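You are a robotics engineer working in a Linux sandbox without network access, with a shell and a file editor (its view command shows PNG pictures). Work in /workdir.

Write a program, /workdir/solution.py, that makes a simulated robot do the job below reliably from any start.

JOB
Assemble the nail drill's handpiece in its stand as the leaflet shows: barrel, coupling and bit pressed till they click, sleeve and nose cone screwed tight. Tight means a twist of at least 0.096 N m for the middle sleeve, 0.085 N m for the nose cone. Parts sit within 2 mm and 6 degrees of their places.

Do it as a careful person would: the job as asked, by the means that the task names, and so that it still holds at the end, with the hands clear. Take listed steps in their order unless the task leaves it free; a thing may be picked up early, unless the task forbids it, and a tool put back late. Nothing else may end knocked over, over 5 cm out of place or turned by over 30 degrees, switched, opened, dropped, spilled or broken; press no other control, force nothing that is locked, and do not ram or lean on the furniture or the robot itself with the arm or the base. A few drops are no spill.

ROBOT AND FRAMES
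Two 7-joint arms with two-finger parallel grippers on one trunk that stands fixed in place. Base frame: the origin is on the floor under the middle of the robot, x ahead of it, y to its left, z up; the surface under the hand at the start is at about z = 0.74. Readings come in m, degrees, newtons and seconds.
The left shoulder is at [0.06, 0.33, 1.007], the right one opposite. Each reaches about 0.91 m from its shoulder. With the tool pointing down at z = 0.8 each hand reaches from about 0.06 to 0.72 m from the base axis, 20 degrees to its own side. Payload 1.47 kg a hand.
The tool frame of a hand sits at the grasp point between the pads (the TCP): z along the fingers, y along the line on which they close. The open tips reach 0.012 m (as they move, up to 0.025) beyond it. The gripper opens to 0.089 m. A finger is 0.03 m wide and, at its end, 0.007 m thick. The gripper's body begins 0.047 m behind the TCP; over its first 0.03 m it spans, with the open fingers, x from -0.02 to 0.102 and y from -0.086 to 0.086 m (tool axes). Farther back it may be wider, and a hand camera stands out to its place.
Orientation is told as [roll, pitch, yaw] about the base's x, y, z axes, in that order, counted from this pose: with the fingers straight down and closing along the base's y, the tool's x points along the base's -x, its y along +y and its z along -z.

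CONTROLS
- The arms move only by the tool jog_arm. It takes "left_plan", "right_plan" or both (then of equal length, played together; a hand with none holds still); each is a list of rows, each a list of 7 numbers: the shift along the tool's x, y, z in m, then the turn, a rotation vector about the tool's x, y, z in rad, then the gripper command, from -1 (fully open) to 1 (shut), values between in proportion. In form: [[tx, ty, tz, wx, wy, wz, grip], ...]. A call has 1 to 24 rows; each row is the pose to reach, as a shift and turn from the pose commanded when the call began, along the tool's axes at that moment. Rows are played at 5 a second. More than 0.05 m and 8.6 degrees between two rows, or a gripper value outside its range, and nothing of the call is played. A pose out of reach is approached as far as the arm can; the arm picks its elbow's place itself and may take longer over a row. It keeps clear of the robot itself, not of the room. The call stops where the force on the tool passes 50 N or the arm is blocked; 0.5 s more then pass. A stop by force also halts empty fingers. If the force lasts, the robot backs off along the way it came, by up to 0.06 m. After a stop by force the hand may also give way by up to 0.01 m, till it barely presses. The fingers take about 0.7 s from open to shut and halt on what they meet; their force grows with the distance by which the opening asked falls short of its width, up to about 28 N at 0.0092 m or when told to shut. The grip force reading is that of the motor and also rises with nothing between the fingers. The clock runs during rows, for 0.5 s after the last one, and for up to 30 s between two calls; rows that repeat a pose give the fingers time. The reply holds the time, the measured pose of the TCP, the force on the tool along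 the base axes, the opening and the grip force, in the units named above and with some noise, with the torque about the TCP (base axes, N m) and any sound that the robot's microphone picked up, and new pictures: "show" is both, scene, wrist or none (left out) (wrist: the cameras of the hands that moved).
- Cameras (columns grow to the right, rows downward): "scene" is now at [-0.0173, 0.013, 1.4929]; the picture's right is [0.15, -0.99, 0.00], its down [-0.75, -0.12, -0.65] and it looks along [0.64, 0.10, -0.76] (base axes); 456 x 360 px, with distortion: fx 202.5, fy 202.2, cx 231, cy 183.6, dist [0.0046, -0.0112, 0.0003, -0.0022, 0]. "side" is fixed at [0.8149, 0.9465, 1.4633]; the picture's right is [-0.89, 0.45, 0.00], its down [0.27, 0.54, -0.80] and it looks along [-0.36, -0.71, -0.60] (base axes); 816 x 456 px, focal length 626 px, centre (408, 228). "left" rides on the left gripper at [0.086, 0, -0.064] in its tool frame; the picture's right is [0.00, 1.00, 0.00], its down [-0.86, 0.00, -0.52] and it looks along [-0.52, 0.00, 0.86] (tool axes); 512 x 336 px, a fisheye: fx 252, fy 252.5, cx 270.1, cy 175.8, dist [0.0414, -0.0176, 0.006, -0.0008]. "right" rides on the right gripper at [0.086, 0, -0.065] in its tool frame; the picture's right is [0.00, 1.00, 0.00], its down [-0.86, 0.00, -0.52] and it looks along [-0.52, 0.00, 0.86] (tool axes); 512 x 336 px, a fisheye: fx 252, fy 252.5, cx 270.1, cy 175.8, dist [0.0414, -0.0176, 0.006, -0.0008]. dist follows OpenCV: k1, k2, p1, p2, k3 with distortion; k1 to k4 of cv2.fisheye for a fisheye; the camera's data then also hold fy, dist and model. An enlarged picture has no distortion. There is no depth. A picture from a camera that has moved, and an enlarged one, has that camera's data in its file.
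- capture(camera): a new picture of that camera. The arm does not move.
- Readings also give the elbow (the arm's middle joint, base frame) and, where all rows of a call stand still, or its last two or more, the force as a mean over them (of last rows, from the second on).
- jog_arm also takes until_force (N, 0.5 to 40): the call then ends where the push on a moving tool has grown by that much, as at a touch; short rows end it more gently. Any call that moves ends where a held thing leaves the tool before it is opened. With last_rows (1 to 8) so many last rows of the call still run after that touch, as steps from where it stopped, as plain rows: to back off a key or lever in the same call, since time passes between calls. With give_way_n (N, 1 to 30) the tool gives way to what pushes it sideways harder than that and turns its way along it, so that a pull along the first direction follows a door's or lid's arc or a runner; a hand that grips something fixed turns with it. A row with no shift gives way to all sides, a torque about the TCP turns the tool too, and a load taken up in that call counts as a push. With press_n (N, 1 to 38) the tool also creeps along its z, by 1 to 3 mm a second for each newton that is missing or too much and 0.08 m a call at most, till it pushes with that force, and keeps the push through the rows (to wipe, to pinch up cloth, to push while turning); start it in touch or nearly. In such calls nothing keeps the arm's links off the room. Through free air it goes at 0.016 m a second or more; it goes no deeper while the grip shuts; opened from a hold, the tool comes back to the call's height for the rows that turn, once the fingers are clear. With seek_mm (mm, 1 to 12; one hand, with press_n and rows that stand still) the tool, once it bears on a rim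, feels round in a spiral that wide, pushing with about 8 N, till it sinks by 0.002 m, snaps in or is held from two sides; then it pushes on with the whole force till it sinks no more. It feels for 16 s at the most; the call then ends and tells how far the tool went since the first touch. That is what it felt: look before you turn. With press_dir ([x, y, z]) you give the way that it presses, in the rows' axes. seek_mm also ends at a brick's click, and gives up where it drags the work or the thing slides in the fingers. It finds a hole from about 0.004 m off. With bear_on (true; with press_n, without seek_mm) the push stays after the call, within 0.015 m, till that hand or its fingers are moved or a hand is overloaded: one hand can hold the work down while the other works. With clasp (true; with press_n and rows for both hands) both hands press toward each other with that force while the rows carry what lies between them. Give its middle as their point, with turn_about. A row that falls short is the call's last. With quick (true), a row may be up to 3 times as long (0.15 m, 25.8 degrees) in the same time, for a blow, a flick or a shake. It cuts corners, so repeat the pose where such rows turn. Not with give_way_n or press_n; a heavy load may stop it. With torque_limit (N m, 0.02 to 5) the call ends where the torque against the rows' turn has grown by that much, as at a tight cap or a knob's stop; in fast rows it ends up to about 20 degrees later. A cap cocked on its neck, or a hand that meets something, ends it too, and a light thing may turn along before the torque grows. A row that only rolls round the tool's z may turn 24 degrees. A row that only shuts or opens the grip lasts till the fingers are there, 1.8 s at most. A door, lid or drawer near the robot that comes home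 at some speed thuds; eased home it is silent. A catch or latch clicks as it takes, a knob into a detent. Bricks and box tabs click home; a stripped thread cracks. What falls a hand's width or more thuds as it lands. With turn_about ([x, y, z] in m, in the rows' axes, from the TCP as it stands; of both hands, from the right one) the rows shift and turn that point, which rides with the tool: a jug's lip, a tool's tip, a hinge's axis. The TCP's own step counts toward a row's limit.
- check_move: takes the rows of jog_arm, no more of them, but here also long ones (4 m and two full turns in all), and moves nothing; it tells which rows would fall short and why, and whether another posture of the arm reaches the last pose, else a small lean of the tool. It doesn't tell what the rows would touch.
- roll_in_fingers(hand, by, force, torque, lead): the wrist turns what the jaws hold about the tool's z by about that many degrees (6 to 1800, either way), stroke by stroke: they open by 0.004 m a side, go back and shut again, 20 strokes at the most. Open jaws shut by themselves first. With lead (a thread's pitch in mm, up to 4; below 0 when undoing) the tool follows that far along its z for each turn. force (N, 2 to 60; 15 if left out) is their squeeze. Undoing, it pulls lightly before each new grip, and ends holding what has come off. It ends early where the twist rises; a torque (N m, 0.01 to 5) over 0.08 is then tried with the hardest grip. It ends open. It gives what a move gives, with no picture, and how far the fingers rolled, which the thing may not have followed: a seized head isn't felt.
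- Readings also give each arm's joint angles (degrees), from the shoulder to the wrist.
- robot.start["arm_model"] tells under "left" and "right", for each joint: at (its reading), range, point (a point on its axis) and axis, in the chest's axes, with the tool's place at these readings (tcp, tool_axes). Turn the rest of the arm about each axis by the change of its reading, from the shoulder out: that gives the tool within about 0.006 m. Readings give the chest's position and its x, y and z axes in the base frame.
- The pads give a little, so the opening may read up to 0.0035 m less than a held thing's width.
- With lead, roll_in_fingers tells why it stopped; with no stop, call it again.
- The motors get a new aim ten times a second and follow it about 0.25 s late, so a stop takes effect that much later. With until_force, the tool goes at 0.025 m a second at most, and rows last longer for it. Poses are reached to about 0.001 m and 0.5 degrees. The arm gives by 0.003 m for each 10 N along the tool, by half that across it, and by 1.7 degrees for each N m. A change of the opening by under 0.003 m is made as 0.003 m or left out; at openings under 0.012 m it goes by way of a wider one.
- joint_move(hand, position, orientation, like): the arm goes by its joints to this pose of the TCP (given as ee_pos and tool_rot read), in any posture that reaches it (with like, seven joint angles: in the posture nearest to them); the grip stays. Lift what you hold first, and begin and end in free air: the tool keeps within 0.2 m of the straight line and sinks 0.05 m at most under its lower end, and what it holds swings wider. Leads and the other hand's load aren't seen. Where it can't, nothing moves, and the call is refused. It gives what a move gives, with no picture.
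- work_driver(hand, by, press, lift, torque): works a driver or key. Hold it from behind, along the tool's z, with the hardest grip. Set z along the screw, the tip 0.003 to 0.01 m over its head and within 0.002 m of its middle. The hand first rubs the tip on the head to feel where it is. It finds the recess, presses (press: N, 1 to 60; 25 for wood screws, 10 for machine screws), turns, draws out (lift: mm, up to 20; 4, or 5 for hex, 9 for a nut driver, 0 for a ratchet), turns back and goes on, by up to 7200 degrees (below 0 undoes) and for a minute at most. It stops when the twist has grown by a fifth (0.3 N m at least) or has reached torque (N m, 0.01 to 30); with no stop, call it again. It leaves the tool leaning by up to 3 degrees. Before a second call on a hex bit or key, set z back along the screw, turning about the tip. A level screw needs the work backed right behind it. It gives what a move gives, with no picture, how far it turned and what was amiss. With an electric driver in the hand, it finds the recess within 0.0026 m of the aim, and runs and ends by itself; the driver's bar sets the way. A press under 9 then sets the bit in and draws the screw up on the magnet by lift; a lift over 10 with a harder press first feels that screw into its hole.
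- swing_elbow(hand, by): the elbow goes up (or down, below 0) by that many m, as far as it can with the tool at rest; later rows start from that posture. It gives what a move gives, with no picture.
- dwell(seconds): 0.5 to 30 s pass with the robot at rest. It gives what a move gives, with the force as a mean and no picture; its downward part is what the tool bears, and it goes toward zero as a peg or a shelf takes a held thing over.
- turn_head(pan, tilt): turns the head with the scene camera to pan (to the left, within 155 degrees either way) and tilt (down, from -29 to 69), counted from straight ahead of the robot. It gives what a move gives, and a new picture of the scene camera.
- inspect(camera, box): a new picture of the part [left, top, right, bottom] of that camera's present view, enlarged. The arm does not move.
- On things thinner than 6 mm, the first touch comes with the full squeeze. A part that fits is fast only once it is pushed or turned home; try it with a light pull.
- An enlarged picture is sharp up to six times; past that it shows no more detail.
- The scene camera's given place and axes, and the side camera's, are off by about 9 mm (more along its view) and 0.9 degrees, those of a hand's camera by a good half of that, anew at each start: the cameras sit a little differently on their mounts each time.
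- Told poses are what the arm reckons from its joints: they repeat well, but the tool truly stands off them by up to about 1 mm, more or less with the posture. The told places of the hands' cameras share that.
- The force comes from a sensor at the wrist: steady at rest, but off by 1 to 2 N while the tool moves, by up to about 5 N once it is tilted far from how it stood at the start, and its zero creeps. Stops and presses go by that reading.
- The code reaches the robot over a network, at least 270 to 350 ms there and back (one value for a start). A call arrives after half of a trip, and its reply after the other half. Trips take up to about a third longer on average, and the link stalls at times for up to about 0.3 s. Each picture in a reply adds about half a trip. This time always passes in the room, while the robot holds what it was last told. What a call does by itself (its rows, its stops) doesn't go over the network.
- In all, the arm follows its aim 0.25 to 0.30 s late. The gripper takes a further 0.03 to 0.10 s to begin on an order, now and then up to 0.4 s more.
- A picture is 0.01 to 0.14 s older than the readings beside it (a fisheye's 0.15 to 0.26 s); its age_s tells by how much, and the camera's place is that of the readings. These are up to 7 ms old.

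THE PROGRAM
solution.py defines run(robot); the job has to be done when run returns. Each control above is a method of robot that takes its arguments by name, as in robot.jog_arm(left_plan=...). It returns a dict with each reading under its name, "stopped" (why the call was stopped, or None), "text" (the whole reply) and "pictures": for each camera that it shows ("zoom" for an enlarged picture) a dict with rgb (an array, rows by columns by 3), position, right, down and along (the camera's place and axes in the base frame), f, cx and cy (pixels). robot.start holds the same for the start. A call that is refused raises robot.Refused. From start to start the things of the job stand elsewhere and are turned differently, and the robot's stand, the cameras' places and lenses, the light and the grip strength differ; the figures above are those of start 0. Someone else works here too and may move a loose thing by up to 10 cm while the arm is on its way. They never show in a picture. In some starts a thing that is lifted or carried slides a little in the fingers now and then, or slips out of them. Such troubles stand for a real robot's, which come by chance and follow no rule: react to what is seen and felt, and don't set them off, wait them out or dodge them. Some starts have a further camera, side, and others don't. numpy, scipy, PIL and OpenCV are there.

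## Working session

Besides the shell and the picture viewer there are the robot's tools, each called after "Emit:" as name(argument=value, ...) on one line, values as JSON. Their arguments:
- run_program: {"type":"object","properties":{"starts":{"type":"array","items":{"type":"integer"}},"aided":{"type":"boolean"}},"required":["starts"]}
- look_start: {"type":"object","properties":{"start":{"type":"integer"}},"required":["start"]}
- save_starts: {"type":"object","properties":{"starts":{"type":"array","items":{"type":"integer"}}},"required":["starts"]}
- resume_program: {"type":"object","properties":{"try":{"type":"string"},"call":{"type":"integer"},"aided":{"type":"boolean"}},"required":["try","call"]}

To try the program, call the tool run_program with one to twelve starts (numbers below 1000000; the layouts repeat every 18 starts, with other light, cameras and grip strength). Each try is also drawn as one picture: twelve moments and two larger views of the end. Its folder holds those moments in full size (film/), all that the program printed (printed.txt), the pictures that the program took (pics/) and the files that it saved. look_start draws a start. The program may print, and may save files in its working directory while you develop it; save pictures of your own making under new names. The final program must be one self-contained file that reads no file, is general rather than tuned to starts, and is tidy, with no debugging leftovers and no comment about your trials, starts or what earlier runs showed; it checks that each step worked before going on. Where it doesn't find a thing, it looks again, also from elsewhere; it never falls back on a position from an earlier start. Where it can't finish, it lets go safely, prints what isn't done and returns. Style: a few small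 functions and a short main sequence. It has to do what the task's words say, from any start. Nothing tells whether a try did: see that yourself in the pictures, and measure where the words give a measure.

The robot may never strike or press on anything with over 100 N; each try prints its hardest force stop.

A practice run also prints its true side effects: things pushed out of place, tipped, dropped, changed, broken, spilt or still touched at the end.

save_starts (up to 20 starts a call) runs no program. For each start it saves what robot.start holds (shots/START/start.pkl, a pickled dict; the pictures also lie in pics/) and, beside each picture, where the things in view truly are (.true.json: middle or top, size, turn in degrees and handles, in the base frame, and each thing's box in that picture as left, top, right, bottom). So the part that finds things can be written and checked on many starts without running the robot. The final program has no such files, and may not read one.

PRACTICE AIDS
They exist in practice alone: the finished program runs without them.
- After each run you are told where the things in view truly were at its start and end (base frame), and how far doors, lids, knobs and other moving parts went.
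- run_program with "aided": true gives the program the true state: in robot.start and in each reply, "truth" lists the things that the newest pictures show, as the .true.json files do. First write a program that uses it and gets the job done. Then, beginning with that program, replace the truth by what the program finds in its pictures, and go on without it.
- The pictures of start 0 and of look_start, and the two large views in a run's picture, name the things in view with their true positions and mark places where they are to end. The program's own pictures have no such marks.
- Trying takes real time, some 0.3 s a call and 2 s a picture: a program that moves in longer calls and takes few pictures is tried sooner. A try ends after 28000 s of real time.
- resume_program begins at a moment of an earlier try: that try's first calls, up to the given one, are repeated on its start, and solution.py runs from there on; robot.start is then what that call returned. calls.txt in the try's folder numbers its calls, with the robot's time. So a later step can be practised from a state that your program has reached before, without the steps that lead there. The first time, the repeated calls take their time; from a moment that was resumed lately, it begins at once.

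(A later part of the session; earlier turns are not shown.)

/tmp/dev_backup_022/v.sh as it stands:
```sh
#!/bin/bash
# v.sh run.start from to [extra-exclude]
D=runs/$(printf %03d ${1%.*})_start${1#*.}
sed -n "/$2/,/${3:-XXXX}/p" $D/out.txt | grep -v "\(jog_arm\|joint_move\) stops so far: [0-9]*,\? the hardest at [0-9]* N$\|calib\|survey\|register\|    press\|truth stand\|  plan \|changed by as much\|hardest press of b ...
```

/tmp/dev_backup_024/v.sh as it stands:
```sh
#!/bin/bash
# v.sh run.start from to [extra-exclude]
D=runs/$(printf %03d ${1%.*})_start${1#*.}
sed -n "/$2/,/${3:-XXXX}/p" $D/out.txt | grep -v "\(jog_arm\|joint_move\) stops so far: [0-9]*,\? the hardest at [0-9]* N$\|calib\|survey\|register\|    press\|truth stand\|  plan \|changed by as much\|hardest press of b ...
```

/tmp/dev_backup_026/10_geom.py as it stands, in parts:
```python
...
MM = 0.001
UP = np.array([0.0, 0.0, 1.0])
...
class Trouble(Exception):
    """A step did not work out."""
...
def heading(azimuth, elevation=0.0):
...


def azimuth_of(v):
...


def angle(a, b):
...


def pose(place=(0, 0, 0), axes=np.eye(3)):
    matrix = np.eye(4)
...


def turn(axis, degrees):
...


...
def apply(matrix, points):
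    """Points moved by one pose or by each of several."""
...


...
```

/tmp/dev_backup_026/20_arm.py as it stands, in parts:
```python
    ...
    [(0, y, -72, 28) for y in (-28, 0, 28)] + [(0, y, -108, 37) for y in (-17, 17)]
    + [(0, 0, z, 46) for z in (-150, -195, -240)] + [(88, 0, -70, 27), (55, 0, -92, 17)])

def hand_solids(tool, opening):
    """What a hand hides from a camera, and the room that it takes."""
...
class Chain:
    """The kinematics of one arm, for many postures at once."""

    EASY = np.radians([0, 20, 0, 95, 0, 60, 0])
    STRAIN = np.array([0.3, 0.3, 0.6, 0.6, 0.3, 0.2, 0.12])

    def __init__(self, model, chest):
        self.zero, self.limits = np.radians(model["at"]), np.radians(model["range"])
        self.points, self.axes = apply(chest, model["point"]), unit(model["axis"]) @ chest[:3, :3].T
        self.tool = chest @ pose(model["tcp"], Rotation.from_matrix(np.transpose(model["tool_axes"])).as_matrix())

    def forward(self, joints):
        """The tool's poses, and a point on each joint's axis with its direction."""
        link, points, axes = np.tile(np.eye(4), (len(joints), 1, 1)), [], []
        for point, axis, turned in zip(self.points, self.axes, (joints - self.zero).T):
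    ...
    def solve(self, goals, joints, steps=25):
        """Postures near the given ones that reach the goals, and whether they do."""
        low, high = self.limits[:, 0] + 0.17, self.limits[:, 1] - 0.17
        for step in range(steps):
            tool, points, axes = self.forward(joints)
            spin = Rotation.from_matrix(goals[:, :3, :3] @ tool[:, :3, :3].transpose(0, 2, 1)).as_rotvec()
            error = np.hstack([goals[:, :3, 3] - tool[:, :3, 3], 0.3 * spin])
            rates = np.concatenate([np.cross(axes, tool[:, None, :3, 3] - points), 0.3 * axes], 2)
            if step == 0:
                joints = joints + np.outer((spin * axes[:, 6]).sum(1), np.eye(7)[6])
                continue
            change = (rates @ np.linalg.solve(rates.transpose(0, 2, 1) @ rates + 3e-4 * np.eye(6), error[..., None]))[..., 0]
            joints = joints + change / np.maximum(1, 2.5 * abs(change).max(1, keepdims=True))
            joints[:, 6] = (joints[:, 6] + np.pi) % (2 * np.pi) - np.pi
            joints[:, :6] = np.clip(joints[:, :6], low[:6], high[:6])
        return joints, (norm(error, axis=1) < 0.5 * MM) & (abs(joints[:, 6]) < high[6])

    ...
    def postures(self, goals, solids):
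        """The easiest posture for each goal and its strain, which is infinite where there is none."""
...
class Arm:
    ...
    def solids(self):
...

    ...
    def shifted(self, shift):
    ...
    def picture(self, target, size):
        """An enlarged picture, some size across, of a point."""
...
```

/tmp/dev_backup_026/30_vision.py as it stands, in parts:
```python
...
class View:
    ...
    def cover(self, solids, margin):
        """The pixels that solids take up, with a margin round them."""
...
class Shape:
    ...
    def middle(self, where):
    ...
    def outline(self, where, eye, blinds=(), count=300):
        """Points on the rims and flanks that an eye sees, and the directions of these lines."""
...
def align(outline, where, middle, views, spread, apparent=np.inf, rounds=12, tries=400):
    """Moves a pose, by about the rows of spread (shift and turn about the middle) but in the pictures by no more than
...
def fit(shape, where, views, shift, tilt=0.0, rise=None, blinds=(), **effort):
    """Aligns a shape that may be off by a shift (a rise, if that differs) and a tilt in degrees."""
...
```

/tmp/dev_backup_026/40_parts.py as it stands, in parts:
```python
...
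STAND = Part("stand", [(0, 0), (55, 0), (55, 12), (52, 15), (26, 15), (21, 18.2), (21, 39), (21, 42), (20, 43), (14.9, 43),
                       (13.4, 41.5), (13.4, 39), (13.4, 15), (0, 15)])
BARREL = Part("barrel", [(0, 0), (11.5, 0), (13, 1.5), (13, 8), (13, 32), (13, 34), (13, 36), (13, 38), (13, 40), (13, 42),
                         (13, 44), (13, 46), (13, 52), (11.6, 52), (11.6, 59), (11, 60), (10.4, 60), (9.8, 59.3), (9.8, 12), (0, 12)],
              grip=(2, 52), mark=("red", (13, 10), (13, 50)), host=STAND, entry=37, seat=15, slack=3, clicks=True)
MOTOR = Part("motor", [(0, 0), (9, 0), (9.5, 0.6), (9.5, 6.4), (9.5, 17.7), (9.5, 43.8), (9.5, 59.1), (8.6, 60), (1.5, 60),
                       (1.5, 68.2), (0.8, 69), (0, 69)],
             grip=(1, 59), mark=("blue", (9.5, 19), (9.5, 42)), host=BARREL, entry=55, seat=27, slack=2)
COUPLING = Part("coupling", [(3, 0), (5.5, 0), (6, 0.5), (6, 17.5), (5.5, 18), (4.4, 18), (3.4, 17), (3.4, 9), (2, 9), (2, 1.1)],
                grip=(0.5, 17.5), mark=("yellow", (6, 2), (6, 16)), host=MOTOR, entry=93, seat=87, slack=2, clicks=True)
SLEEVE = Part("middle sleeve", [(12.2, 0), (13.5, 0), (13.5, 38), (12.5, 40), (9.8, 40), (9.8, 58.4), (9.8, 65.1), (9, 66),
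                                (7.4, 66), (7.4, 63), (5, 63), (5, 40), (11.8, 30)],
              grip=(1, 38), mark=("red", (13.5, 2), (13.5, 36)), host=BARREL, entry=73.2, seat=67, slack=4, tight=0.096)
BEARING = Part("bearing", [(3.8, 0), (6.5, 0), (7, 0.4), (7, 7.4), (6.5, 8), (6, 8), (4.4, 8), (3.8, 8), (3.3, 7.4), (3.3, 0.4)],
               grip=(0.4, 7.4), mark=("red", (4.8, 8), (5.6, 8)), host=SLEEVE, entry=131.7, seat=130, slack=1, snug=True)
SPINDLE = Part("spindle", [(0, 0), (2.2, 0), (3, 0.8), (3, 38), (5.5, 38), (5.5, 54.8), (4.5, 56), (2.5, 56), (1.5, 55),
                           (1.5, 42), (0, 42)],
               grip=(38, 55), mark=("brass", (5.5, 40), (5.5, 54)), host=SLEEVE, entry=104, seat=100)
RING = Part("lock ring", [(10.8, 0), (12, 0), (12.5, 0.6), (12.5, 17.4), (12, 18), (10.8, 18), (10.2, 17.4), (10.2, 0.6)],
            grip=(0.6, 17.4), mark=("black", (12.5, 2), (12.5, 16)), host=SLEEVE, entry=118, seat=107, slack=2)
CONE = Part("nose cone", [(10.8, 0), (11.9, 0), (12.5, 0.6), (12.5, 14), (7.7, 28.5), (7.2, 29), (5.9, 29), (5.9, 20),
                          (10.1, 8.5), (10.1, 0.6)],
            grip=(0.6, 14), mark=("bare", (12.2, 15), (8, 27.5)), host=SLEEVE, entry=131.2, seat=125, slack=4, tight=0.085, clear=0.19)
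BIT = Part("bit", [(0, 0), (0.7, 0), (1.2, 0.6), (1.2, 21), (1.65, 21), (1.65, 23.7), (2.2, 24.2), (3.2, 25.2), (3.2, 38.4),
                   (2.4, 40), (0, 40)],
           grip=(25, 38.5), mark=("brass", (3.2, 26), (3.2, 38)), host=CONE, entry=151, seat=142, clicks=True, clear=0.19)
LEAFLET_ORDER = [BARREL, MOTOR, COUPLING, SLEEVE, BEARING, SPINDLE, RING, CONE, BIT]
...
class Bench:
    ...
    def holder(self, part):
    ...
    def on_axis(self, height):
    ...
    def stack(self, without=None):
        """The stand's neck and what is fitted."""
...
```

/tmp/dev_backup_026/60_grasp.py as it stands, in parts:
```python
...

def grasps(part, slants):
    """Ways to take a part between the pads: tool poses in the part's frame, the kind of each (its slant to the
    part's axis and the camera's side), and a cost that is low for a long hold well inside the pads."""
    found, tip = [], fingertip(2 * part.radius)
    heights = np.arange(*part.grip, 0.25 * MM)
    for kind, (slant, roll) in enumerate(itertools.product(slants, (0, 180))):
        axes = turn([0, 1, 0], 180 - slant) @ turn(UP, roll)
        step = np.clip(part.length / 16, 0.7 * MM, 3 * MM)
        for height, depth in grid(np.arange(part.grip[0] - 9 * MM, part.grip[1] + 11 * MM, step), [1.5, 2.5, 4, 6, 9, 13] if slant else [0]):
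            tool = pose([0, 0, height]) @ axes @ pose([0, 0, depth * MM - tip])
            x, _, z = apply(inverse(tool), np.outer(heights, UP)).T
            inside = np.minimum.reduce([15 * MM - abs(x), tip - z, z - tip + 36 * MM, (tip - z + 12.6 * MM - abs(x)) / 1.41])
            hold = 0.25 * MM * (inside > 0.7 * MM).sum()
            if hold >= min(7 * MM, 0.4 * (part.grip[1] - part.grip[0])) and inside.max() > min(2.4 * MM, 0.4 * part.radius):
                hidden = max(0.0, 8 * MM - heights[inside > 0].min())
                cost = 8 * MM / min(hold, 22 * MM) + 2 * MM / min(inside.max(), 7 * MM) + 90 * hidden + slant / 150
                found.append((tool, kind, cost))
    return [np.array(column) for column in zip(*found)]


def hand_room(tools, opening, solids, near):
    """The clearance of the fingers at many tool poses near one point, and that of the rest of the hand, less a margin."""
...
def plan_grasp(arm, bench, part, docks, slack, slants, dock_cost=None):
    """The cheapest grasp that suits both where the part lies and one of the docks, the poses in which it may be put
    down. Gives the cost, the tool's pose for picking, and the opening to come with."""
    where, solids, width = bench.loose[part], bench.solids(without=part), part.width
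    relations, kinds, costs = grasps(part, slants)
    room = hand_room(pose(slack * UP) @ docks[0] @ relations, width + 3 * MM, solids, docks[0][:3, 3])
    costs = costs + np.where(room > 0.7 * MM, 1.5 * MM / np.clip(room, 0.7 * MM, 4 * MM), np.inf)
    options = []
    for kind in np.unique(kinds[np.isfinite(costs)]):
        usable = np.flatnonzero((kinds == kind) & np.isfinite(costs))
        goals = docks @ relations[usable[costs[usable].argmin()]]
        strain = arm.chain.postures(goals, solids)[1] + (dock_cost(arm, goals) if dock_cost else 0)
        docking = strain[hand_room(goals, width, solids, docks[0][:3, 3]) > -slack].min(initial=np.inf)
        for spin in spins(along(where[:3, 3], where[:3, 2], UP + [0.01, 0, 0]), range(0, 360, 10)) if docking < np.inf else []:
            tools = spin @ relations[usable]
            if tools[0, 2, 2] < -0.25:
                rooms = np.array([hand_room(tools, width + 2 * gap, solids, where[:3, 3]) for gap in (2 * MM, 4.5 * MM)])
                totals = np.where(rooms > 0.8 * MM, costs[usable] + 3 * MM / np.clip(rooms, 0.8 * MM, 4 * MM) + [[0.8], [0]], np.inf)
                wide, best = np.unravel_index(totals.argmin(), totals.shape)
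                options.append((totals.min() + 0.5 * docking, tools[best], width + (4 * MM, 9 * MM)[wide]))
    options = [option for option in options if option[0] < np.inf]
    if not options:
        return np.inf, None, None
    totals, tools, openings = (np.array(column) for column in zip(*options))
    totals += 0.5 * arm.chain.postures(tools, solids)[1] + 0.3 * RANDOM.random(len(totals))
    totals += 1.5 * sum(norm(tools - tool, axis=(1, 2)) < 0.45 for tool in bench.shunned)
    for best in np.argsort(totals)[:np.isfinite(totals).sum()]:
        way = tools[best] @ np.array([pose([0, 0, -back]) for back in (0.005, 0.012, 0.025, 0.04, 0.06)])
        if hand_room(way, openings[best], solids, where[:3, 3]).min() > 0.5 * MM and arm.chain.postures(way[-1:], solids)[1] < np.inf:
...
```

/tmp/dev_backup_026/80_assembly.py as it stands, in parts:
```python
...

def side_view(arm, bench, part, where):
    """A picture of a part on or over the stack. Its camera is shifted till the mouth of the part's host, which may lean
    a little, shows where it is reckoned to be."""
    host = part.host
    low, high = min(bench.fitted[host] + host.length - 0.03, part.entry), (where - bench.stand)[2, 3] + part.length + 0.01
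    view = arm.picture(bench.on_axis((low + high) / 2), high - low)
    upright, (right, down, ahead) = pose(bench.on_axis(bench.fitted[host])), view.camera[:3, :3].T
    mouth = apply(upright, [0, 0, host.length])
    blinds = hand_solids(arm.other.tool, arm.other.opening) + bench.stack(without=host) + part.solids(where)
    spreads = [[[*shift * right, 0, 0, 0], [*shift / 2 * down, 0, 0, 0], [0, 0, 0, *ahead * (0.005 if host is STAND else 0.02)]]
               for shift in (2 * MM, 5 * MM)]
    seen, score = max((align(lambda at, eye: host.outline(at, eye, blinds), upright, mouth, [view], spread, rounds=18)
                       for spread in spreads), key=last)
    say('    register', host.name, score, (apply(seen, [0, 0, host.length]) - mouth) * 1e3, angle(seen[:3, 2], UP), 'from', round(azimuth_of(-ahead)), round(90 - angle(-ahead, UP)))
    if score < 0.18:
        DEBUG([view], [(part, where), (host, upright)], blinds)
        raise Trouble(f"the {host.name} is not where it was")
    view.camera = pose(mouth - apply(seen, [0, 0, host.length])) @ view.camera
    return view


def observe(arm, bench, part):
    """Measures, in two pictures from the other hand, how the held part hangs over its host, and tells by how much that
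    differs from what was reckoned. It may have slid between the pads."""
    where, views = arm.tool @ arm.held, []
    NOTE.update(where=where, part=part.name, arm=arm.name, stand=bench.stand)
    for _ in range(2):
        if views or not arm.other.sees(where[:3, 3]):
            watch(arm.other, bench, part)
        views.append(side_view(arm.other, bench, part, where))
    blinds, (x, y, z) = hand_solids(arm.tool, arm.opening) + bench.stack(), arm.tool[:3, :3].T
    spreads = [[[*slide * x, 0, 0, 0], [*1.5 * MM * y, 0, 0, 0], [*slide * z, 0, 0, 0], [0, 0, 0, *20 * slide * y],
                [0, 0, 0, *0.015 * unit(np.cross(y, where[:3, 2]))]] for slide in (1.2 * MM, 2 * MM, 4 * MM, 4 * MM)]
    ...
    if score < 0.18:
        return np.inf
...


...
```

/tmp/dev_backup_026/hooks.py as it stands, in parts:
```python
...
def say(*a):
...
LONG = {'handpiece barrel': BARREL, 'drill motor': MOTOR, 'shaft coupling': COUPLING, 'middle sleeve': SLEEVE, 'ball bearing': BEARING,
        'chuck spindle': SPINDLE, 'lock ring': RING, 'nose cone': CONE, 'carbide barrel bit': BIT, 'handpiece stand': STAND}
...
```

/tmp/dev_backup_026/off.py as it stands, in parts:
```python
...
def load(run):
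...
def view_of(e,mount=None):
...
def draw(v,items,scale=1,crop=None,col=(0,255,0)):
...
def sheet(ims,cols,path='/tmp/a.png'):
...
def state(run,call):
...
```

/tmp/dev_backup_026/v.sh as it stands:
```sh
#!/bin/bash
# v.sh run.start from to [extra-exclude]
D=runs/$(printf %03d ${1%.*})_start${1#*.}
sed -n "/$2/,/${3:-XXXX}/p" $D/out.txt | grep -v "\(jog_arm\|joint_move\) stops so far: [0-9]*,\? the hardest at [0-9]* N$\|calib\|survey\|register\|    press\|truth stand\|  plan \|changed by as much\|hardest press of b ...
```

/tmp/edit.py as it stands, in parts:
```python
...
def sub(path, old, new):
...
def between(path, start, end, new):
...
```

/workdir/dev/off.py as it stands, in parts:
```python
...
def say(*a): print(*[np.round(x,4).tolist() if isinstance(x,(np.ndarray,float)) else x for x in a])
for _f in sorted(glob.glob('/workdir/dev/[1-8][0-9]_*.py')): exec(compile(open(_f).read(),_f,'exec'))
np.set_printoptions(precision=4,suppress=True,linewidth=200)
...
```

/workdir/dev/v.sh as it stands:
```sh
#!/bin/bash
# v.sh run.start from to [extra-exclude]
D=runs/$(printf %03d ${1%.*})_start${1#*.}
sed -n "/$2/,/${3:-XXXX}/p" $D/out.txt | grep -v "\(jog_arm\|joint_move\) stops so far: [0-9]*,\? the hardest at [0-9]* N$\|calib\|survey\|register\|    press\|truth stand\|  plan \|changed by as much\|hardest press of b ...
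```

```bash
cd /workdir; cat > /tmp/p27.py <<'EOF'
exec(open('/tmp/edit.py').read())
D='/workdir/dev/'
# hand model
sub(D+'20_arm.py', """[(0, 0, z, 46) for z in (-150, -195, -240)] + [(88, 0, -70, 27), (55, 0, -92, 17)])""",
"""[(0, 0, z, 46) for z in (-150, -195, -240)] + [(0, y, -150, 15) for y in (-52, 52)]
    + [(88, 0, -70, 27), (55, 0, -92, 17), (52, 0, -112, 15), (-42, 0, -90, 19), (-42, 0, -108, 19)])""")
sub(D+'20_arm.py', """        low, high = self.limits[:, 0] + 0.17, self.limits[:, 1] - 0.17
""", """        low, high = self.limits[:, 0] + 0.17, self.limits[:, 1] - 0.17
        low[3] = self.LEAST_BEND
""")
sub(D+'20_arm.py', """    STRAIN = np.array([0.3, 0.3, 0.6, 0.6, 0.3, 0.2, 0.12])
""", """    STRAIN = np.array([0.3, 0.3, 0.6, 0.6, 0.3, 0.2, 0.12])
    LEAST_BEND = np.radians(25)  # of the elbow
""")
# grasps
sub(D+'60_grasp.py', """    room = hand_room(pose(slack * UP) @ docks[0] @ relations, width + 3 * MM, solids, docks[0][:3, 3])
""", """    room = np.minimum(*(hand_room(pose(slack * UP) @ docks[0] @ relations, opening, solids, docks[0][:3, 3])
                        for opening in (width - MM, width + 3 * MM)))
""")
sub(D+'60_grasp.py', """        strain = arm.chain.postures(goals, solids)[1] + (dock_cost(arm, goals) if dock_cost else 0)
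""", """        strain = np.maximum(*(arm.chain.postures(pose(up * UP) @ goals, solids)[1] for up in (0, 0.045)))
        strain += dock_cost(arm, goals) if dock_cost else 0
""")
sub(D+'60_grasp.py', """    options = []
    for kind""", """    options, entries = [], ENTRIES if abs(where[2, 2]) < 0.5 else ENTRIES[:2]
    for kind""")
between(D+'60_grasp.py', """                rooms = np.array([hand_room(tools, width + 2 * gap""", """    options = [option for option""",
"""                shifted = np.array([tools @ pose([0, aside * MM, 0]) for _, aside, _ in entries])
                openings = width + 2 * MM * entries[:, 0]
                rooms = np.array([hand_room(*entry, solids, where[:3, 3]) for entry in zip(shifted, openings)])
                totals = np.where(rooms > 0.8 * MM, costs[usable] + 3 * MM / np.clip(rooms, 0.8 * MM, 4 * MM) + entries[:, 2:], np.inf)
                best = np.unravel_index(totals.argmin(), totals.shape)
                options.append((totals[best] + 0.5 * docking, shifted[best], openings[best[0]]))
""")
sub(D+'60_grasp.py', """def grasps(part, slants):""", """# How the open fingers may come down round a part: the gap on either side and the shift to one side in mm, and a cost.
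# A shift lets a finger pass between a lying part and something next to it.
ENTRIES = np.array([(4.5, 0, 0), (2, 0, 0.8), (4.5, 3.5, 1.3), (4.5, -3.5, 1.3), (4.5, 5.5, 2.5), (4.5, -5.5, 2.5)])


def grasps(part, slants):""")
sub(D+'40_parts.py', """(8, 27.5)), host=SLEEVE""", """(8, 27.5)), host=SPINDLE""")
between(D+'80_assembly.py', "def side_view(", "def observe(", '''def side_view(arm, bench, part, where):
    """A picture of a part on or over the stack. Its camera is shifted till the mouth of the part's host shows where
    it is reckoned to be, as the stack may lean a little."""
    host, mouth = part.host, bench.fitted[part.host] + part.host.length
    low, high = min(mouth, part.entry) - 0.027, (where - bench.stand)[2, 3] + part.length + 0.01
    view = arm.picture(bench.on_axis((low + high) / 2), high - low)
    return registered(view, bench, part, where, arm.other)


def registered(view, bench, part, where, holder):
    host = part.host
    mouth, (right, down, ahead) = bench.on_axis(bench.fitted[host] + host.length), view.camera[:3, :3].T
    blinds = hand_solids(holder.tool, holder.opening) + part.solids(where)
    guides = [other for other in bench.fitted if other is host or other not in (part, STAND, MOTOR, BARREL)]
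    points, lines = map(np.concatenate, zip(*(guide.outline(pose(bench.on_axis(bench.fitted[guide])), view.eye, blinds + bench.stack(guide))
                                              for guide in guides)))
    spreads = [[[*shift * right, 0, 0, 0], [*shift / 2 * down, 0, 0, 0], [0, 0, 0, *ahead * (0.005 if host is STAND else 0.02)]]
               for shift in (2 * MM, 5 * MM)]
    moved, score = max((align(lambda at, _: (apply(at, points), lines @ at[:3, :3].T), pose(), mouth, [view], spread, rounds=18)
                        for spread in spreads), key=last)
    say('    register', host.name, score, (apply(moved, mouth) - mouth) * 1e3, angle(moved[:3, 2], UP), 'from', round(azimuth_of(-ahead)), round(90 - angle(-ahead, UP)))
    if score < 0.16:
        raise Trouble(f"the {host.name} is not where it was")
    view.camera = pose(mouth - apply(moved, mouth)) @ view.camera
    return view


''')
EOF
python3 /tmp/p27.py; cat /tmp/over.py; cat /tmp/r12.py; cat /tmp/chk.py; python3 - <<'EOF'
import pickle
s=pickle.load(open('/workdir/shots/0/start.pkl','rb'))
print(s['arm_model']['left']['range'])
EOF
```

```text
exec(open('/workdir/dev/off.py').read())
names={v:k for k,v in LONG.items()}
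for run in ['24.%d'%k for k in (14,1,3,4,9,11,12,13,15,16)]+['22.2','22.5','22.7']:
    L=load(run); rig,bench,_=state(run,'*searched')
    es=[e for e in L if e['tag'].startswith('over')]
    for a,b in zip(es,es[1:]):
        if b['n']-a['n']!=2 or a['tag']!=b['tag']: continue
        part=[p for p in LEAFLET_ORDER if 'over '+p.name==a['tag']][0]
        if part not in (BEARING,COUPLING,BIT): continue
        bench.fitted={STAND:0,**{p:p.seat for p in LEAFLET_ORDER[:LEAFLET_ORDER.index(part)]}}
        t=b['truth'][names[part]]; h=t['centre'][2]-0.752-part.length/2
        if h<part.seat-0.003: continue
        bench.fitted[part]=h; where=pose(bench.on_axis(h)); views=[]
        for e in (a,b):
            v=view_of(e); v.ignored=v.cover(hand_solids(e['tools'][e['cam']],e['widths'][e['cam']]),MM); views.append(v)
        seen,s=fit(part,where,views,0.0015,0,0.001,bench.stack(without=part),rounds=18)
        host=part.host; hw=pose(bench.on_axis(host.seat)); bench.fitted.pop(part)
        hs,s2=fit(host,pose((seen-where)[:3,3]*[.5,.5,0])@hw,views,0.0015,1,0.0005,bench.stack(without=host)+part.solids(seen),rounds=18)
        off=apply(inverse(hs),seen[:3,3])[:2]*1e3
        print(run,b['n'],part.name,'h %.1f'%(h*1e3),'seen',((seen-where)[:2,3]*1e3).round(1),'%.2f host %.2f'%(s,s2),'off %.1f'%norm(off))
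exec(open('/workdir/dev/off.py').read())
def setq(rig,a,q):
    T=a.chain.forward(q[None])[0][0]
    rig.readings.update({a.name+'_ee_pos':T[:3,3],a.name+'_tool_rot':Rotation.from_matrix(T[:3,:3]@TOOL_DOWN).as_euler('xyz',degrees=True),a.name+'_joint angles':np.degrees(q)})
def jog(self,*goals,opening=None,**k):
    if opening is not None: self.rig.readings[self.name+'_width']=opening
    if goals:
        q,ok=self.chain.solve(goals[-1][None],self.joints[None]); setq(self.rig,self,q[0])
    return dict(stopped=None)
def swing(self,q): setq(self.rig,self,q)
Arm.jog=jog; Arm.swing=swing
if __name__=='__main__':
  for run,cp,part in (('24.12','*done_bearing',SPINDLE),('24.17','*done_coupling',SLEEVE)):
    rig,bench,_=state(run,cp)
    arm,(tool,opening),docks=plan_pick(rig,bench,part)
    above=tool@pose([0,0,-0.06])
    print(arm.name,'other',arm.other.tool[:3,3], 'self',arm.tool[:3,3])
    try: park(arm.other,bench); print('parked')
    except Trouble as t: print('park',t)
    arm.jog(opening=opening)
    S=bench.solids()+arm.other.solids()
    q,st=arm.chain.postures(above[None],S); print(st,np.degrees(q).round(), 'room',arm.room(above[None],S), arm.chain.postures(tool[None],bench.solids(part)))
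    print('armclear',[ (i,round(float(clearance([s],*arm.chain.balls(q))[0]),3)) for i,s in enumerate(S) if clearance([s],*arm.chain.balls(q))[0]<0.05])
    print('room',[ (i,round(float(arm.room(above[None],[s])[0]),4),s.half) for i,s in enumerate(S) if arm.room(above[None],[s])[0]<0.01])
    try: arm.reach([above],bench.solids(),room=0); print('ok')
    except Trouble as t: print(t)
import glob,re
L={'barrel':60,'motor':69,'coupling':18,'middle sleeve':66,'bearing':8,'spindle':56,'lock ring':18,'nose cone':29,'bit':40}
for d in sorted(glob.glob('/workdir/runs/02[0-4]_start*')):
    lines=open(d+'/out.txt').read().split('\n'); last=None; held=None
    for i,l in enumerate(lines):
        m=re.search(r'(lowered|wiggled) to \[(.*?)\] \[(.*?)\]',l)
        if m: last=(float(m[2].split(',')[2]),float(m[3].split(',')[2]))
        m=re.search(r'held \[(.*?)\] tilt (\S+) score \[(.*?)\]',l)
        if m: held=([round(float(x),1) for x in m[1].split(',')],round(float(m[2]),1),max(map(float,m[3].split(','))))
        m=re.search(r'checked (\S+)',l)
        if m:
            t=re.search(r'truth (.*?) \[(.*?)\] yaw \S+ tilt (\d+)',lines[i+1])
            if t and t[1]!='bearing' and (abs(last[0]-float(m[1]))>1.2 or abs(last[0]-(float(t[2].split(',')[2])*1e3-752-L[t[1]]/2))>1.3): print(d[-11:].strip('s/'),t[1],'reck %.1f F %.0f'%last,'obs %.1f'%float(m[1]),'true %.1f'%(float(t[2].split(',')[2])*1e3-752-L[t[1]]/2),'tilt',t[3],held)
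[[-175.0, 175.0], [-116.0, 118.0], [-175.0, 175.0], [-3.0, 181.0], [-175.0, 175.0], [-95.0, 178.0], [-175.0, 175.0]]
```

```bash
cd /workdir; python3 - <<'EOF'
exec(open('/tmp/edit.py').read())
sub('/workdir/dev/80_assembly.py', """    guides = [other for other in bench.fitted if other is host or other not in (part, STAND, MOTOR, BARREL)]
""", """    guides = [other for other in bench.fitted if other is host or other not in (part, STAND, BARREL, MOTOR, COUPLING)]
""")
EOF
cat > /tmp/reg.py <<'EOF'
exec(open('/workdir/dev/off.py').read())
names={v:k for k,v in LONG.items()}
OUT=[]
def say(*a): OUT.append(a)
class H: pass
for run in sys.argv[1:]:
    L=load(run); rig,bench,_=state(run,'*searched'); seen={}
    for e in L:
        if not e['tag'].startswith('insert'): continue
        part=[p for p in LEAFLET_ORDER if 'insert '+p.name==e['tag']][0]
        if part not in (SPINDLE,RING,CONE,BIT): continue
        seen[part]=seen.get(part,0)+1
        if seen[part]>2 and part is not CONE or seen[part]>5: continue
        bench.stand=e['note']['stand']
        bench.fitted={STAND:0,**{p:p.seat for p in LEAFLET_ORDER[:LEAFLET_ORDER.index(part)]}}
        h=H(); o=e['note']['arm']; h.tool=e['tools'][o]; h.opening=e['widths'][o]
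        v=view_of(e); OUT.clear(); t0=time.time()
        try: registered(v,bench,part,e['note']['where'],h)
        except Trouble: pass
        a=OUT[0]; right=v.camera[:3,0]
        tr=np.array(e['truth'][names[SLEEVE]]['centre'])-e['truth'][names[STAND]]['centre']
        print(run,e['n'],part.name,'score %.2f'%a[2],'lateral %.1f'%(a[3]@right),'z %.1f'%a[3][2],'tilt %.1f'%a[5],'sleeve true %.1f'%(tr@right*1e3),'%.1fs'%(time.time()-t0))
EOF
python3 /tmp/reg.py 26.32 26.42 > /tmp/r1.txt & python3 /tmp/reg.py 26.41 26.36 26.37 > /tmp/r2.txt; wait; cat /tmp/r1.txt /tmp/r2.txt
```

```text
Traceback (most recent call last):
  File "/tmp/reg.py", line 22, in <module>
    print(run,e['n'],part.name,'score %.2f'%a[2],'lateral %.1f'%(a[3]@right),'z %.1f'%a[3][2],'tilt %.1f'%a[5],'sleeve true %.1f'%(tr@right*1e3),'%.1fs'%(time.time()-t0))
                                                                                              ~~~~~~~~~~~^~~~~
TypeError: must be real number, not str
Traceback (most recent call last):
  File "/tmp/reg.py", line 22, in <module>
    print(run,e['n'],part.name,'score %.2f'%a[2],'lateral %.1f'%(a[3]@right),'z %.1f'%a[3][2],'tilt %.1f'%a[5],'sleeve true %.1f'%(tr@right*1e3),'%.1fs'%(time.time()-t0))
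                                                                                              ~~~~~~~~~~~^~~~~
TypeError: must be real number, not str
```

```bash
cd /workdir; sed -i "s/%a\[5\]/%a[4]/" /tmp/reg.py; python3 /tmp/reg.py 26.32 26.42 > /tmp/r1.txt & python3 /tmp/reg.py 26.41 26.36 26.37 > /tmp/r2.txt; wait; cat /tmp/r1.txt /tmp/r2.txt
```

```text
26.32 439 spindle score 0.27 lateral 1.2 z 0.5 tilt 0.5 sleeve true 0.0 0.1s
26.32 445 spindle score 0.26 lateral 3.7 z 0.7 tilt 2.0 sleeve true 3.1 0.1s
26.32 483 lock ring score 0.37 lateral -2.4 z 0.3 tilt 1.1 sleeve true 54.5 0.1s
26.32 489 lock ring score 0.33 lateral 1.0 z -0.5 tilt 1.2 sleeve true 57.9 0.1s
26.32 522 nose cone score 0.37 lateral 3.5 z -0.2 tilt 1.2 sleeve true 1.4 0.2s
26.32 526 nose cone score 0.24 lateral 4.5 z 0.9 tilt 1.7 sleeve true 1.9 0.2s
26.32 562 nose cone score 0.39 lateral 3.2 z -0.4 tilt 1.1 sleeve true 1.5 0.1s
26.32 566 nose cone score 0.24 lateral 4.6 z 0.8 tilt 1.6 sleeve true 2.1 0.2s
26.32 578 nose cone score 0.34 lateral 4.8 z -0.9 tilt 1.7 sleeve true -16.4 0.2s
26.42 691 spindle score 0.39 lateral -2.0 z 0.0 tilt 1.7 sleeve true 55.1 0.1s
26.42 695 spindle score 0.34 lateral 0.3 z -0.4 tilt 0.2 sleeve true -55.7 0.1s
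26.42 725 lock ring score 0.38 lateral 0.7 z 0.0 tilt 0.4 sleeve true 1.0 0.1s
26.42 731 lock ring score 0.33 lateral 2.5 z 1.1 tilt 1.8 sleeve true 57.5 0.1s
26.42 781 nose cone score 0.25 lateral 1.2 z 0.6 tilt 1.1 sleeve true -56.2 0.2s
26.42 785 nose cone score 0.36 lateral 1.5 z 0.0 tilt 0.7 sleeve true -55.6 0.2s
26.42 797 nose cone score 0.33 lateral 1.1 z 0.1 tilt 1.1 sleeve true -55.8 0.2s
26.42 801 nose cone score 0.30 lateral 1.0 z 0.3 tilt 1.2 sleeve true -57.0 0.2s
26.42 809 nose cone score 0.29 lateral 0.5 z 0.2 tilt 0.8 sleeve true -56.7 0.2s
26.41 458 spindle score 0.35 lateral -1.5 z -0.1 tilt 0.9 sleeve true 54.6 0.1s
26.41 462 spindle score 0.42 lateral 0.3 z -0.2 tilt 0.5 sleeve true 56.0 0.1s
26.41 489 lock ring score 0.36 lateral -1.5 z -0.1 tilt 1.4 sleeve true 54.7 0.1s
26.41 495 lock ring score 0.36 lateral 0.2 z -0.2 tilt 0.8 sleeve true 56.9 0.1s
26.41 523 nose cone score 0.36 lateral 0.3 z -0.3 tilt 0.1 sleeve true 56.3 0.2s
26.41 527 nose cone score 0.27 lateral 1.0 z 0.3 tilt 1.5 sleeve true 56.2 0.2s
26.41 537 nose cone score 0.31 lateral 0.9 z -0.1 tilt 1.1 sleeve true 56.2 0.1s
26.41 543 nose cone score 0.38 lateral -1.0 z -0.5 tilt 0.7 sleeve true 55.3 0.1s
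26.41 583 bit score 0.33 lateral 0.1 z -0.0 tilt 0.1 sleeve true 55.9 0.1s
26.41 589 bit score 0.28 lateral -0.4 z -0.0 tilt 0.4 sleeve true 55.1 0.1s
26.36 445 spindle score 0.42 lateral -0.7 z -0.3 tilt 0.2 sleeve true 56.0 0.1s
26.36 449 spindle score 0.45 lateral 4.7 z 0.7 tilt 2.0 sleeve true 2.8 0.1s
26.36 481 lock ring score 0.31 lateral -2.9 z -0.0 tilt 1.9 sleeve true 54.6 0.1s
26.36 486 lock ring score 0.36 lateral -1.4 z 0.1 tilt 1.5 sleeve true -57.3 0.1s
26.36 522 nose cone score 0.35 lateral -3.6 z -0.2 tilt 2.0 sleeve true 54.5 0.2s
26.36 527 nose cone score 0.28 lateral -2.8 z -1.2 tilt 0.9 sleeve true -0.8 0.2s
26.36 541 nose cone score 0.34 lateral -0.4 z -1.0 tilt 0.4 sleeve true 0.6 0.2s
26.36 545 nose cone score 0.34 lateral -3.0 z -0.5 tilt 0.7 sleeve true 54.9 0.2s
26.36 555 nose cone score 0.33 lateral -2.5 z -0.6 tilt 0.4 sleeve true 55.3 0.2s
26.36 733 bit score 0.33 lateral 0.3 z 0.5 tilt 0.6 sleeve true -56.4 0.1s
26.36 739 bit score 0.34 lateral -0.0 z 0.5 tilt 0.3 sleeve true -0.4 0.1s
26.37 448 spindle score 0.46 lateral 0.0 z -0.2 tilt 0.5 sleeve true 55.7 0.1s
26.37 452 spindle score 0.35 lateral 0.1 z 0.0 tilt 0.4 sleeve true 55.6 0.1s
26.37 484 lock ring score 0.38 lateral -0.4 z -0.2 tilt 0.5 sleeve true 56.1 0.1s
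26.37 490 lock ring score 0.35 lateral -0.6 z -0.3 tilt 0.7 sleeve true 55.2 0.1s
26.37 521 nose cone score 0.33 lateral -0.3 z -0.2 tilt 0.3 sleeve true 56.1 0.1s
26.37 523 nose cone score 0.38 lateral 0.4 z -0.7 tilt 0.8 sleeve true -57.6 0.1s
26.37 536 nose cone score 0.38 lateral 0.5 z -0.5 tilt 0.4 sleeve true -57.1 0.1s
26.37 538 nose cone score 0.33 lateral 0.3 z 0.1 tilt 1.0 sleeve true 56.0 0.1s
26.37 551 nose cone score 0.34 lateral 0.2 z -0.1 tilt 1.0 sleeve true 56.0 0.1s
26.37 605 bit score 0.29 lateral -0.3 z 0.4 tilt 0.3 sleeve true 56.3 0.1s
26.37 609 bit score 0.37 lateral -0.6 z -0.0 tilt 0.4 sleeve true -1.8 0.1s
```

```bash
cd /workdir; W=150 dev/v.sh 26.44 "done middle sleeve" "XXX" | head -50; ls runs/026_start44/d_*bearing*
```

```text
== checkpoint 469 done middle sleeve t 1194.4
grasp right 0.023 [[-0.0 0.0 -1.0] [0.0 0.0 0.028]] direct
last look 0.552 [0.297 -0.350 0.288] 0.845
at grasp [-0.639 0.475 -0.122] [-0.3 -0.3 0.8] None
closed 0.014 28.2 [0.0 0.5 1.6]
lifted 0.014 [-0.4 -0.4 0.5]
held [-1.369 0.048 -4.223] tilt 1.134 score [-0.0 0.26 0.26 0.26] off [-1.131 0.66]
held [-0.107 0.499 0.141] tilt 0.267 score [0.27 0.27 0.16 0.19] off [-1.660 0.437]
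#501 jog_arm right hand out of reach approached as far as the arm can: row 1 (row 1: the arm is stretched; short by 0.004 m and 1.0 degrees)
poised [-0.533 0.764 134.4] [-0.4 -0.6 1.0]
lowered to [-0.833 0.164 132.4] [-0.3 -0.7 1.2]
truth bearing [0.652 0.048 0.889] yaw -77.0 tilt 1 [0.885 0.893]
wiggled to [0.102 0.428 132.3] [-0.4 -0.9 4.4]
truth bearing [0.652 0.048 0.889] yaw -77.0 tilt 1 [0.885 0.893]
lowered to [0.896 0.875 131.9] [-1.2 -1.7 13.7]
truth bearing [0.653 0.049 0.889] yaw -77.0 tilt 3 [0.884 0.893]
#516 jog_arm right hand out of reach approached as far as the arm can: row 2 (row 2: the arm is stretched; short by 0.012 m and 0.0 degrees)
measured [0.074 -0.780 130.2] tilt 3.829 0.336
truth bearing [0.652 0.05 0.888] yaw -74.0 tilt 24 [0.881 0.895]
over left [0.261 1.670 0.656] 0.143 -4.0
TROUBLE the bearing was not made out from above
truth bearing [0.652 0.05 0.888] yaw -74.0 tilt 24 [0.881 0.895]
over left [-0.206 0.017 -0.048] 0.176 -3.7
TROUBLE the bearing was not made out from above
truth bearing [0.652 0.05 0.888] yaw -74.0 tilt 24 [0.881 0.895]
over left [1.287 -0.062 1.899] 0.152 25.8
TROUBLE the bearing was not made out from above
truth bearing [0.652 0.05 0.888] yaw -74.0 tilt 24 [0.881 0.895]
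loosen 0.146 [1.488 0.215 8.994] [-0.038 -0.204 -0.978]
examine left [0.651 0.049 0.782] bit 0.285
#592 found nose cone 0.11 alt 0.07 flip 0.09 err 96.0 tilt 70/0 [0.668 0.029 0.782] [0.18 -0.93 0.33]
examine left [0.557 0.061 0.758] spindle 0.207
#600 found spindle 0.11 alt 0.11 flip 0.11 err 239.2 tilt 91/0 [0.548 0.075 0.76] [-0.0 -1.0 -0.02]
examine right [0.553 -0.017 0.758] nose cone 0.213
#609 found nose cone 0.11 alt 0.16 flip 0.09 err 69.2 tilt 72/0 [0.541 -0.028 0.77] [-0.95 0.05 0.3]
examine left [0.557 0.104 0.758] bearing 0.253
#618 found spindle 0.08 alt 0.13 flip 0.07 err 277.6 tilt 80/0 [0.566 0.132 0.772] [0.11 0.98 0.16]
examine left [0.662 0.147 0.758] bearing 0.351
examine right [0.661 -0.053 0.758] bearing 0.314
#631 found nose cone 0.07 alt 0.09 flip 0.06 err 51.6 tilt 105/0 [0.659 -0.04 0.768] [0.28 -0.92 -0.26]
examine right [0.661 -0.098 0.758] bearing 0.305
#639 found nose cone 0.07 alt 0.09 flip 0.03 err 75.6 tilt 91/0 [0.652 -0.104 0.762] [-1.0 0.02 -0.02]
examine left [0.659 0.205 0.758] spindle 0.099
examine right [0.580 -0.065 0.758] nose cone 0.196
#653 found spindle 0.14 alt 0.18 flip 0.11 err 148.0 tilt 93/0 [0.546 -0.1 0.756] [-0.01 1.0 -0.06]
examine right [0.680 -0.412 0.758] bearing 0.252
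#681 found bearing 0.27 alt 0.10 flip 0.21 err 492.3 tilt 77/24 [0.679 -0.42 0.745] [0.72 -0.66 0.22]
examine right [0.691 -0.046 0.764] nose cone 0.154
examine right [0.552 -0.006 0.758] nose cone 0.264
#704 found nose cone 0.09 alt 0.09 flip 0.08 err 70.9 tilt 118/0 [0.568 0.015 0.762] [0.88 0.01 -0.48]
runs/026_start44/d_475_pick_bearing.jpg
runs/026_start44/d_492_insert_bearing.jpg
runs/026_start44/d_500_insert_bearing.jpg
runs/026_start44/d_517_measure_bearing.jpg
runs/026_start44/d_529_over_bearing.jpg
runs/026_start44/d_535_over_bearing.jpg
runs/026_start44/d_581_over_bearing.jpg
```

```bash
cd /workdir; cat > /tmp/over2.py <<'EOF'
exec(open('/workdir/dev/off.py').read())
names={v:k for k,v in LONG.items()}
ims=[]
for run in sys.argv[1:]:
    L=load(run); rig,bench,_=state(run,'*searched')
    es=[e for e in L if e['tag']=='over bearing']
    for a,b in zip(es,es[1:]):
        if b['n']-a['n']!=2 or a['tag']!=b['tag']: continue
        part=BEARING
        bench.fitted={STAND:0,**{p:p.seat for p in LEAFLET_ORDER[:LEAFLET_ORDER.index(part)+1]}}
        t=b['truth'][names[part]]
        where=pose(bench.on_axis(part.seat)); views=[]
        for e in (a,b):
            v=view_of(e); v.ignored=v.cover(hand_solids(e['tools'][e['cam']],e['widths'][e['cam']]),MM); views.append(v)
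        blinds=bench.stack(without=part)
        r0=fit(part,where,views,0.0015,0,0.001,blinds,rounds=18)
        res=[fit(part,pose(2*MM*UP)@where@turn(heading(az),18),views,0.0015,8,0.001,blinds,rounds=18) for az in range(0,360,90)]
        print(run,b['n'],t['centre'],t['tilt'],'upright %.2f'%r0[1],[(round(s,2),round(angle(w[:3,2],UP)),((part.middle(w)-part.middle(where))*1e3).round(1).tolist()) for w,s in res])
        w=max(res,key=last)[0]
        if run=='26.44': ims+=[draw(v,[part.outline(w,v.eye,blinds)[0]]) for v in views]
sheet(ims[:6],3) if ims else 0
EOF
rm -f /tmp/a.png; python3 /tmp/over2.py 26.44 26.41 26.37 26.32 26.45
```

```text
26.44 529 [0.652, 0.05, 0.888] 24 upright 0.16 [(0.15, 12, [-0.1, 0.5, 0.2]), (0.27, 23, [-0.1, -0.7, 1.8]), (0.42, 24, [0.2, -1.1, 1.5]), (0.3, 19, [0.6, -0.7, 1.3])]
26.44 535 [0.652, 0.05, 0.888] 24 upright 0.18 [(0.15, 8, [0.4, -0.0, 0.9]), (0.22, 21, [0.1, -0.7, 2.9]), (0.37, 24, [0.2, -1.3, 2.4]), (0.25, 16, [0.7, -0.8, 1.5])]
26.44 540 [0.652, 0.05, 0.888] 24 upright 0.12 [(0.19, 21, [-0.6, -0.4, 3.6]), (0.2, 16, [-0.2, -0.2, 3.2]), (0.21, 21, [0.2, -0.2, 2.4]), (0.2, 10, [-0.9, -0.3, 3.7])]
26.44 558 [0.652, 0.05, 0.888] 24 upright 0.28 [(0.29, 8, [1.0, 0.2, 1.4]), (0.31, 16, [1.9, -0.1, -0.1]), (0.43, 19, [0.9, -0.1, 1.5]), (0.24, 8, [1.0, 0.2, 1.3])]
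26.44 581 [0.652, 0.05, 0.888] 24 upright 0.13 [(0.14, 7, [1.1, -0.3, 2.5]), (0.32, 23, [0.9, -0.6, 2.1]), (0.43, 24, [0.7, -0.7, 2.0]), (0.31, 22, [0.9, -0.6, 2.2])]
26.44 583 [0.652, 0.05, 0.888] 24 upright 0.16 [(0.17, 7, [0.8, -0.4, 2.2]), (0.19, 16, [1.1, -0.9, 2.0]), (0.51, 24, [0.8, -0.6, 2.1]), (0.21, 10, [0.7, -0.4, 1.8])]
26.44 585 [0.652, 0.05, 0.888] 24 upright 0.17 [(0.18, 4, [1.0, -0.3, 1.6]), (0.3, 20, [0.5, -0.1, 1.5]), (0.35, 24, [1.1, -0.8, 1.7]), (0.24, 20, [0.7, -0.8, 1.2])]
26.41 417 [0.617, 0.035, 0.887] 2 upright 0.29 [(0.32, 3, [-0.6, 2.1, 1.2]), (0.31, 4, [-0.5, 1.9, 1.4]), (0.36, 2, [-1.0, 1.7, 1.3]), (0.33, 4, [-0.4, 2.0, 1.4])]
26.37 410 [0.662, -0.072, 0.886] 0 upright 0.38 [(0.31, 6, [-0.4, 0.5, -0.1]), (0.38, 2, [-0.5, 0.2, -0.5]), (0.39, 2, [-0.3, 0.3, -0.6]), (0.39, 2, [-0.3, 0.3, -0.6])]
26.32 399 [0.61, 0.105, 0.886] 1 upright 0.38 [(0.38, 1, [-0.3, 0.3, 0.6]), (0.29, 6, [-0.9, 0.3, 0.6]), (0.35, 1, [-0.1, 0.2, 0.8]), (0.33, 4, [-0.3, 0.4, 0.5])]
26.45 446 [0.607, 0.001, 0.887] 1 upright 0.31 [(0.26, 9, [-0.5, 0.4, 0.8]), (0.35, 2, [-0.4, 0.1, 0.9]), (0.34, 2, [-0.3, 0.1, 1.0]), (0.32, 1, [-0.1, -0.5, 1.0])]
```

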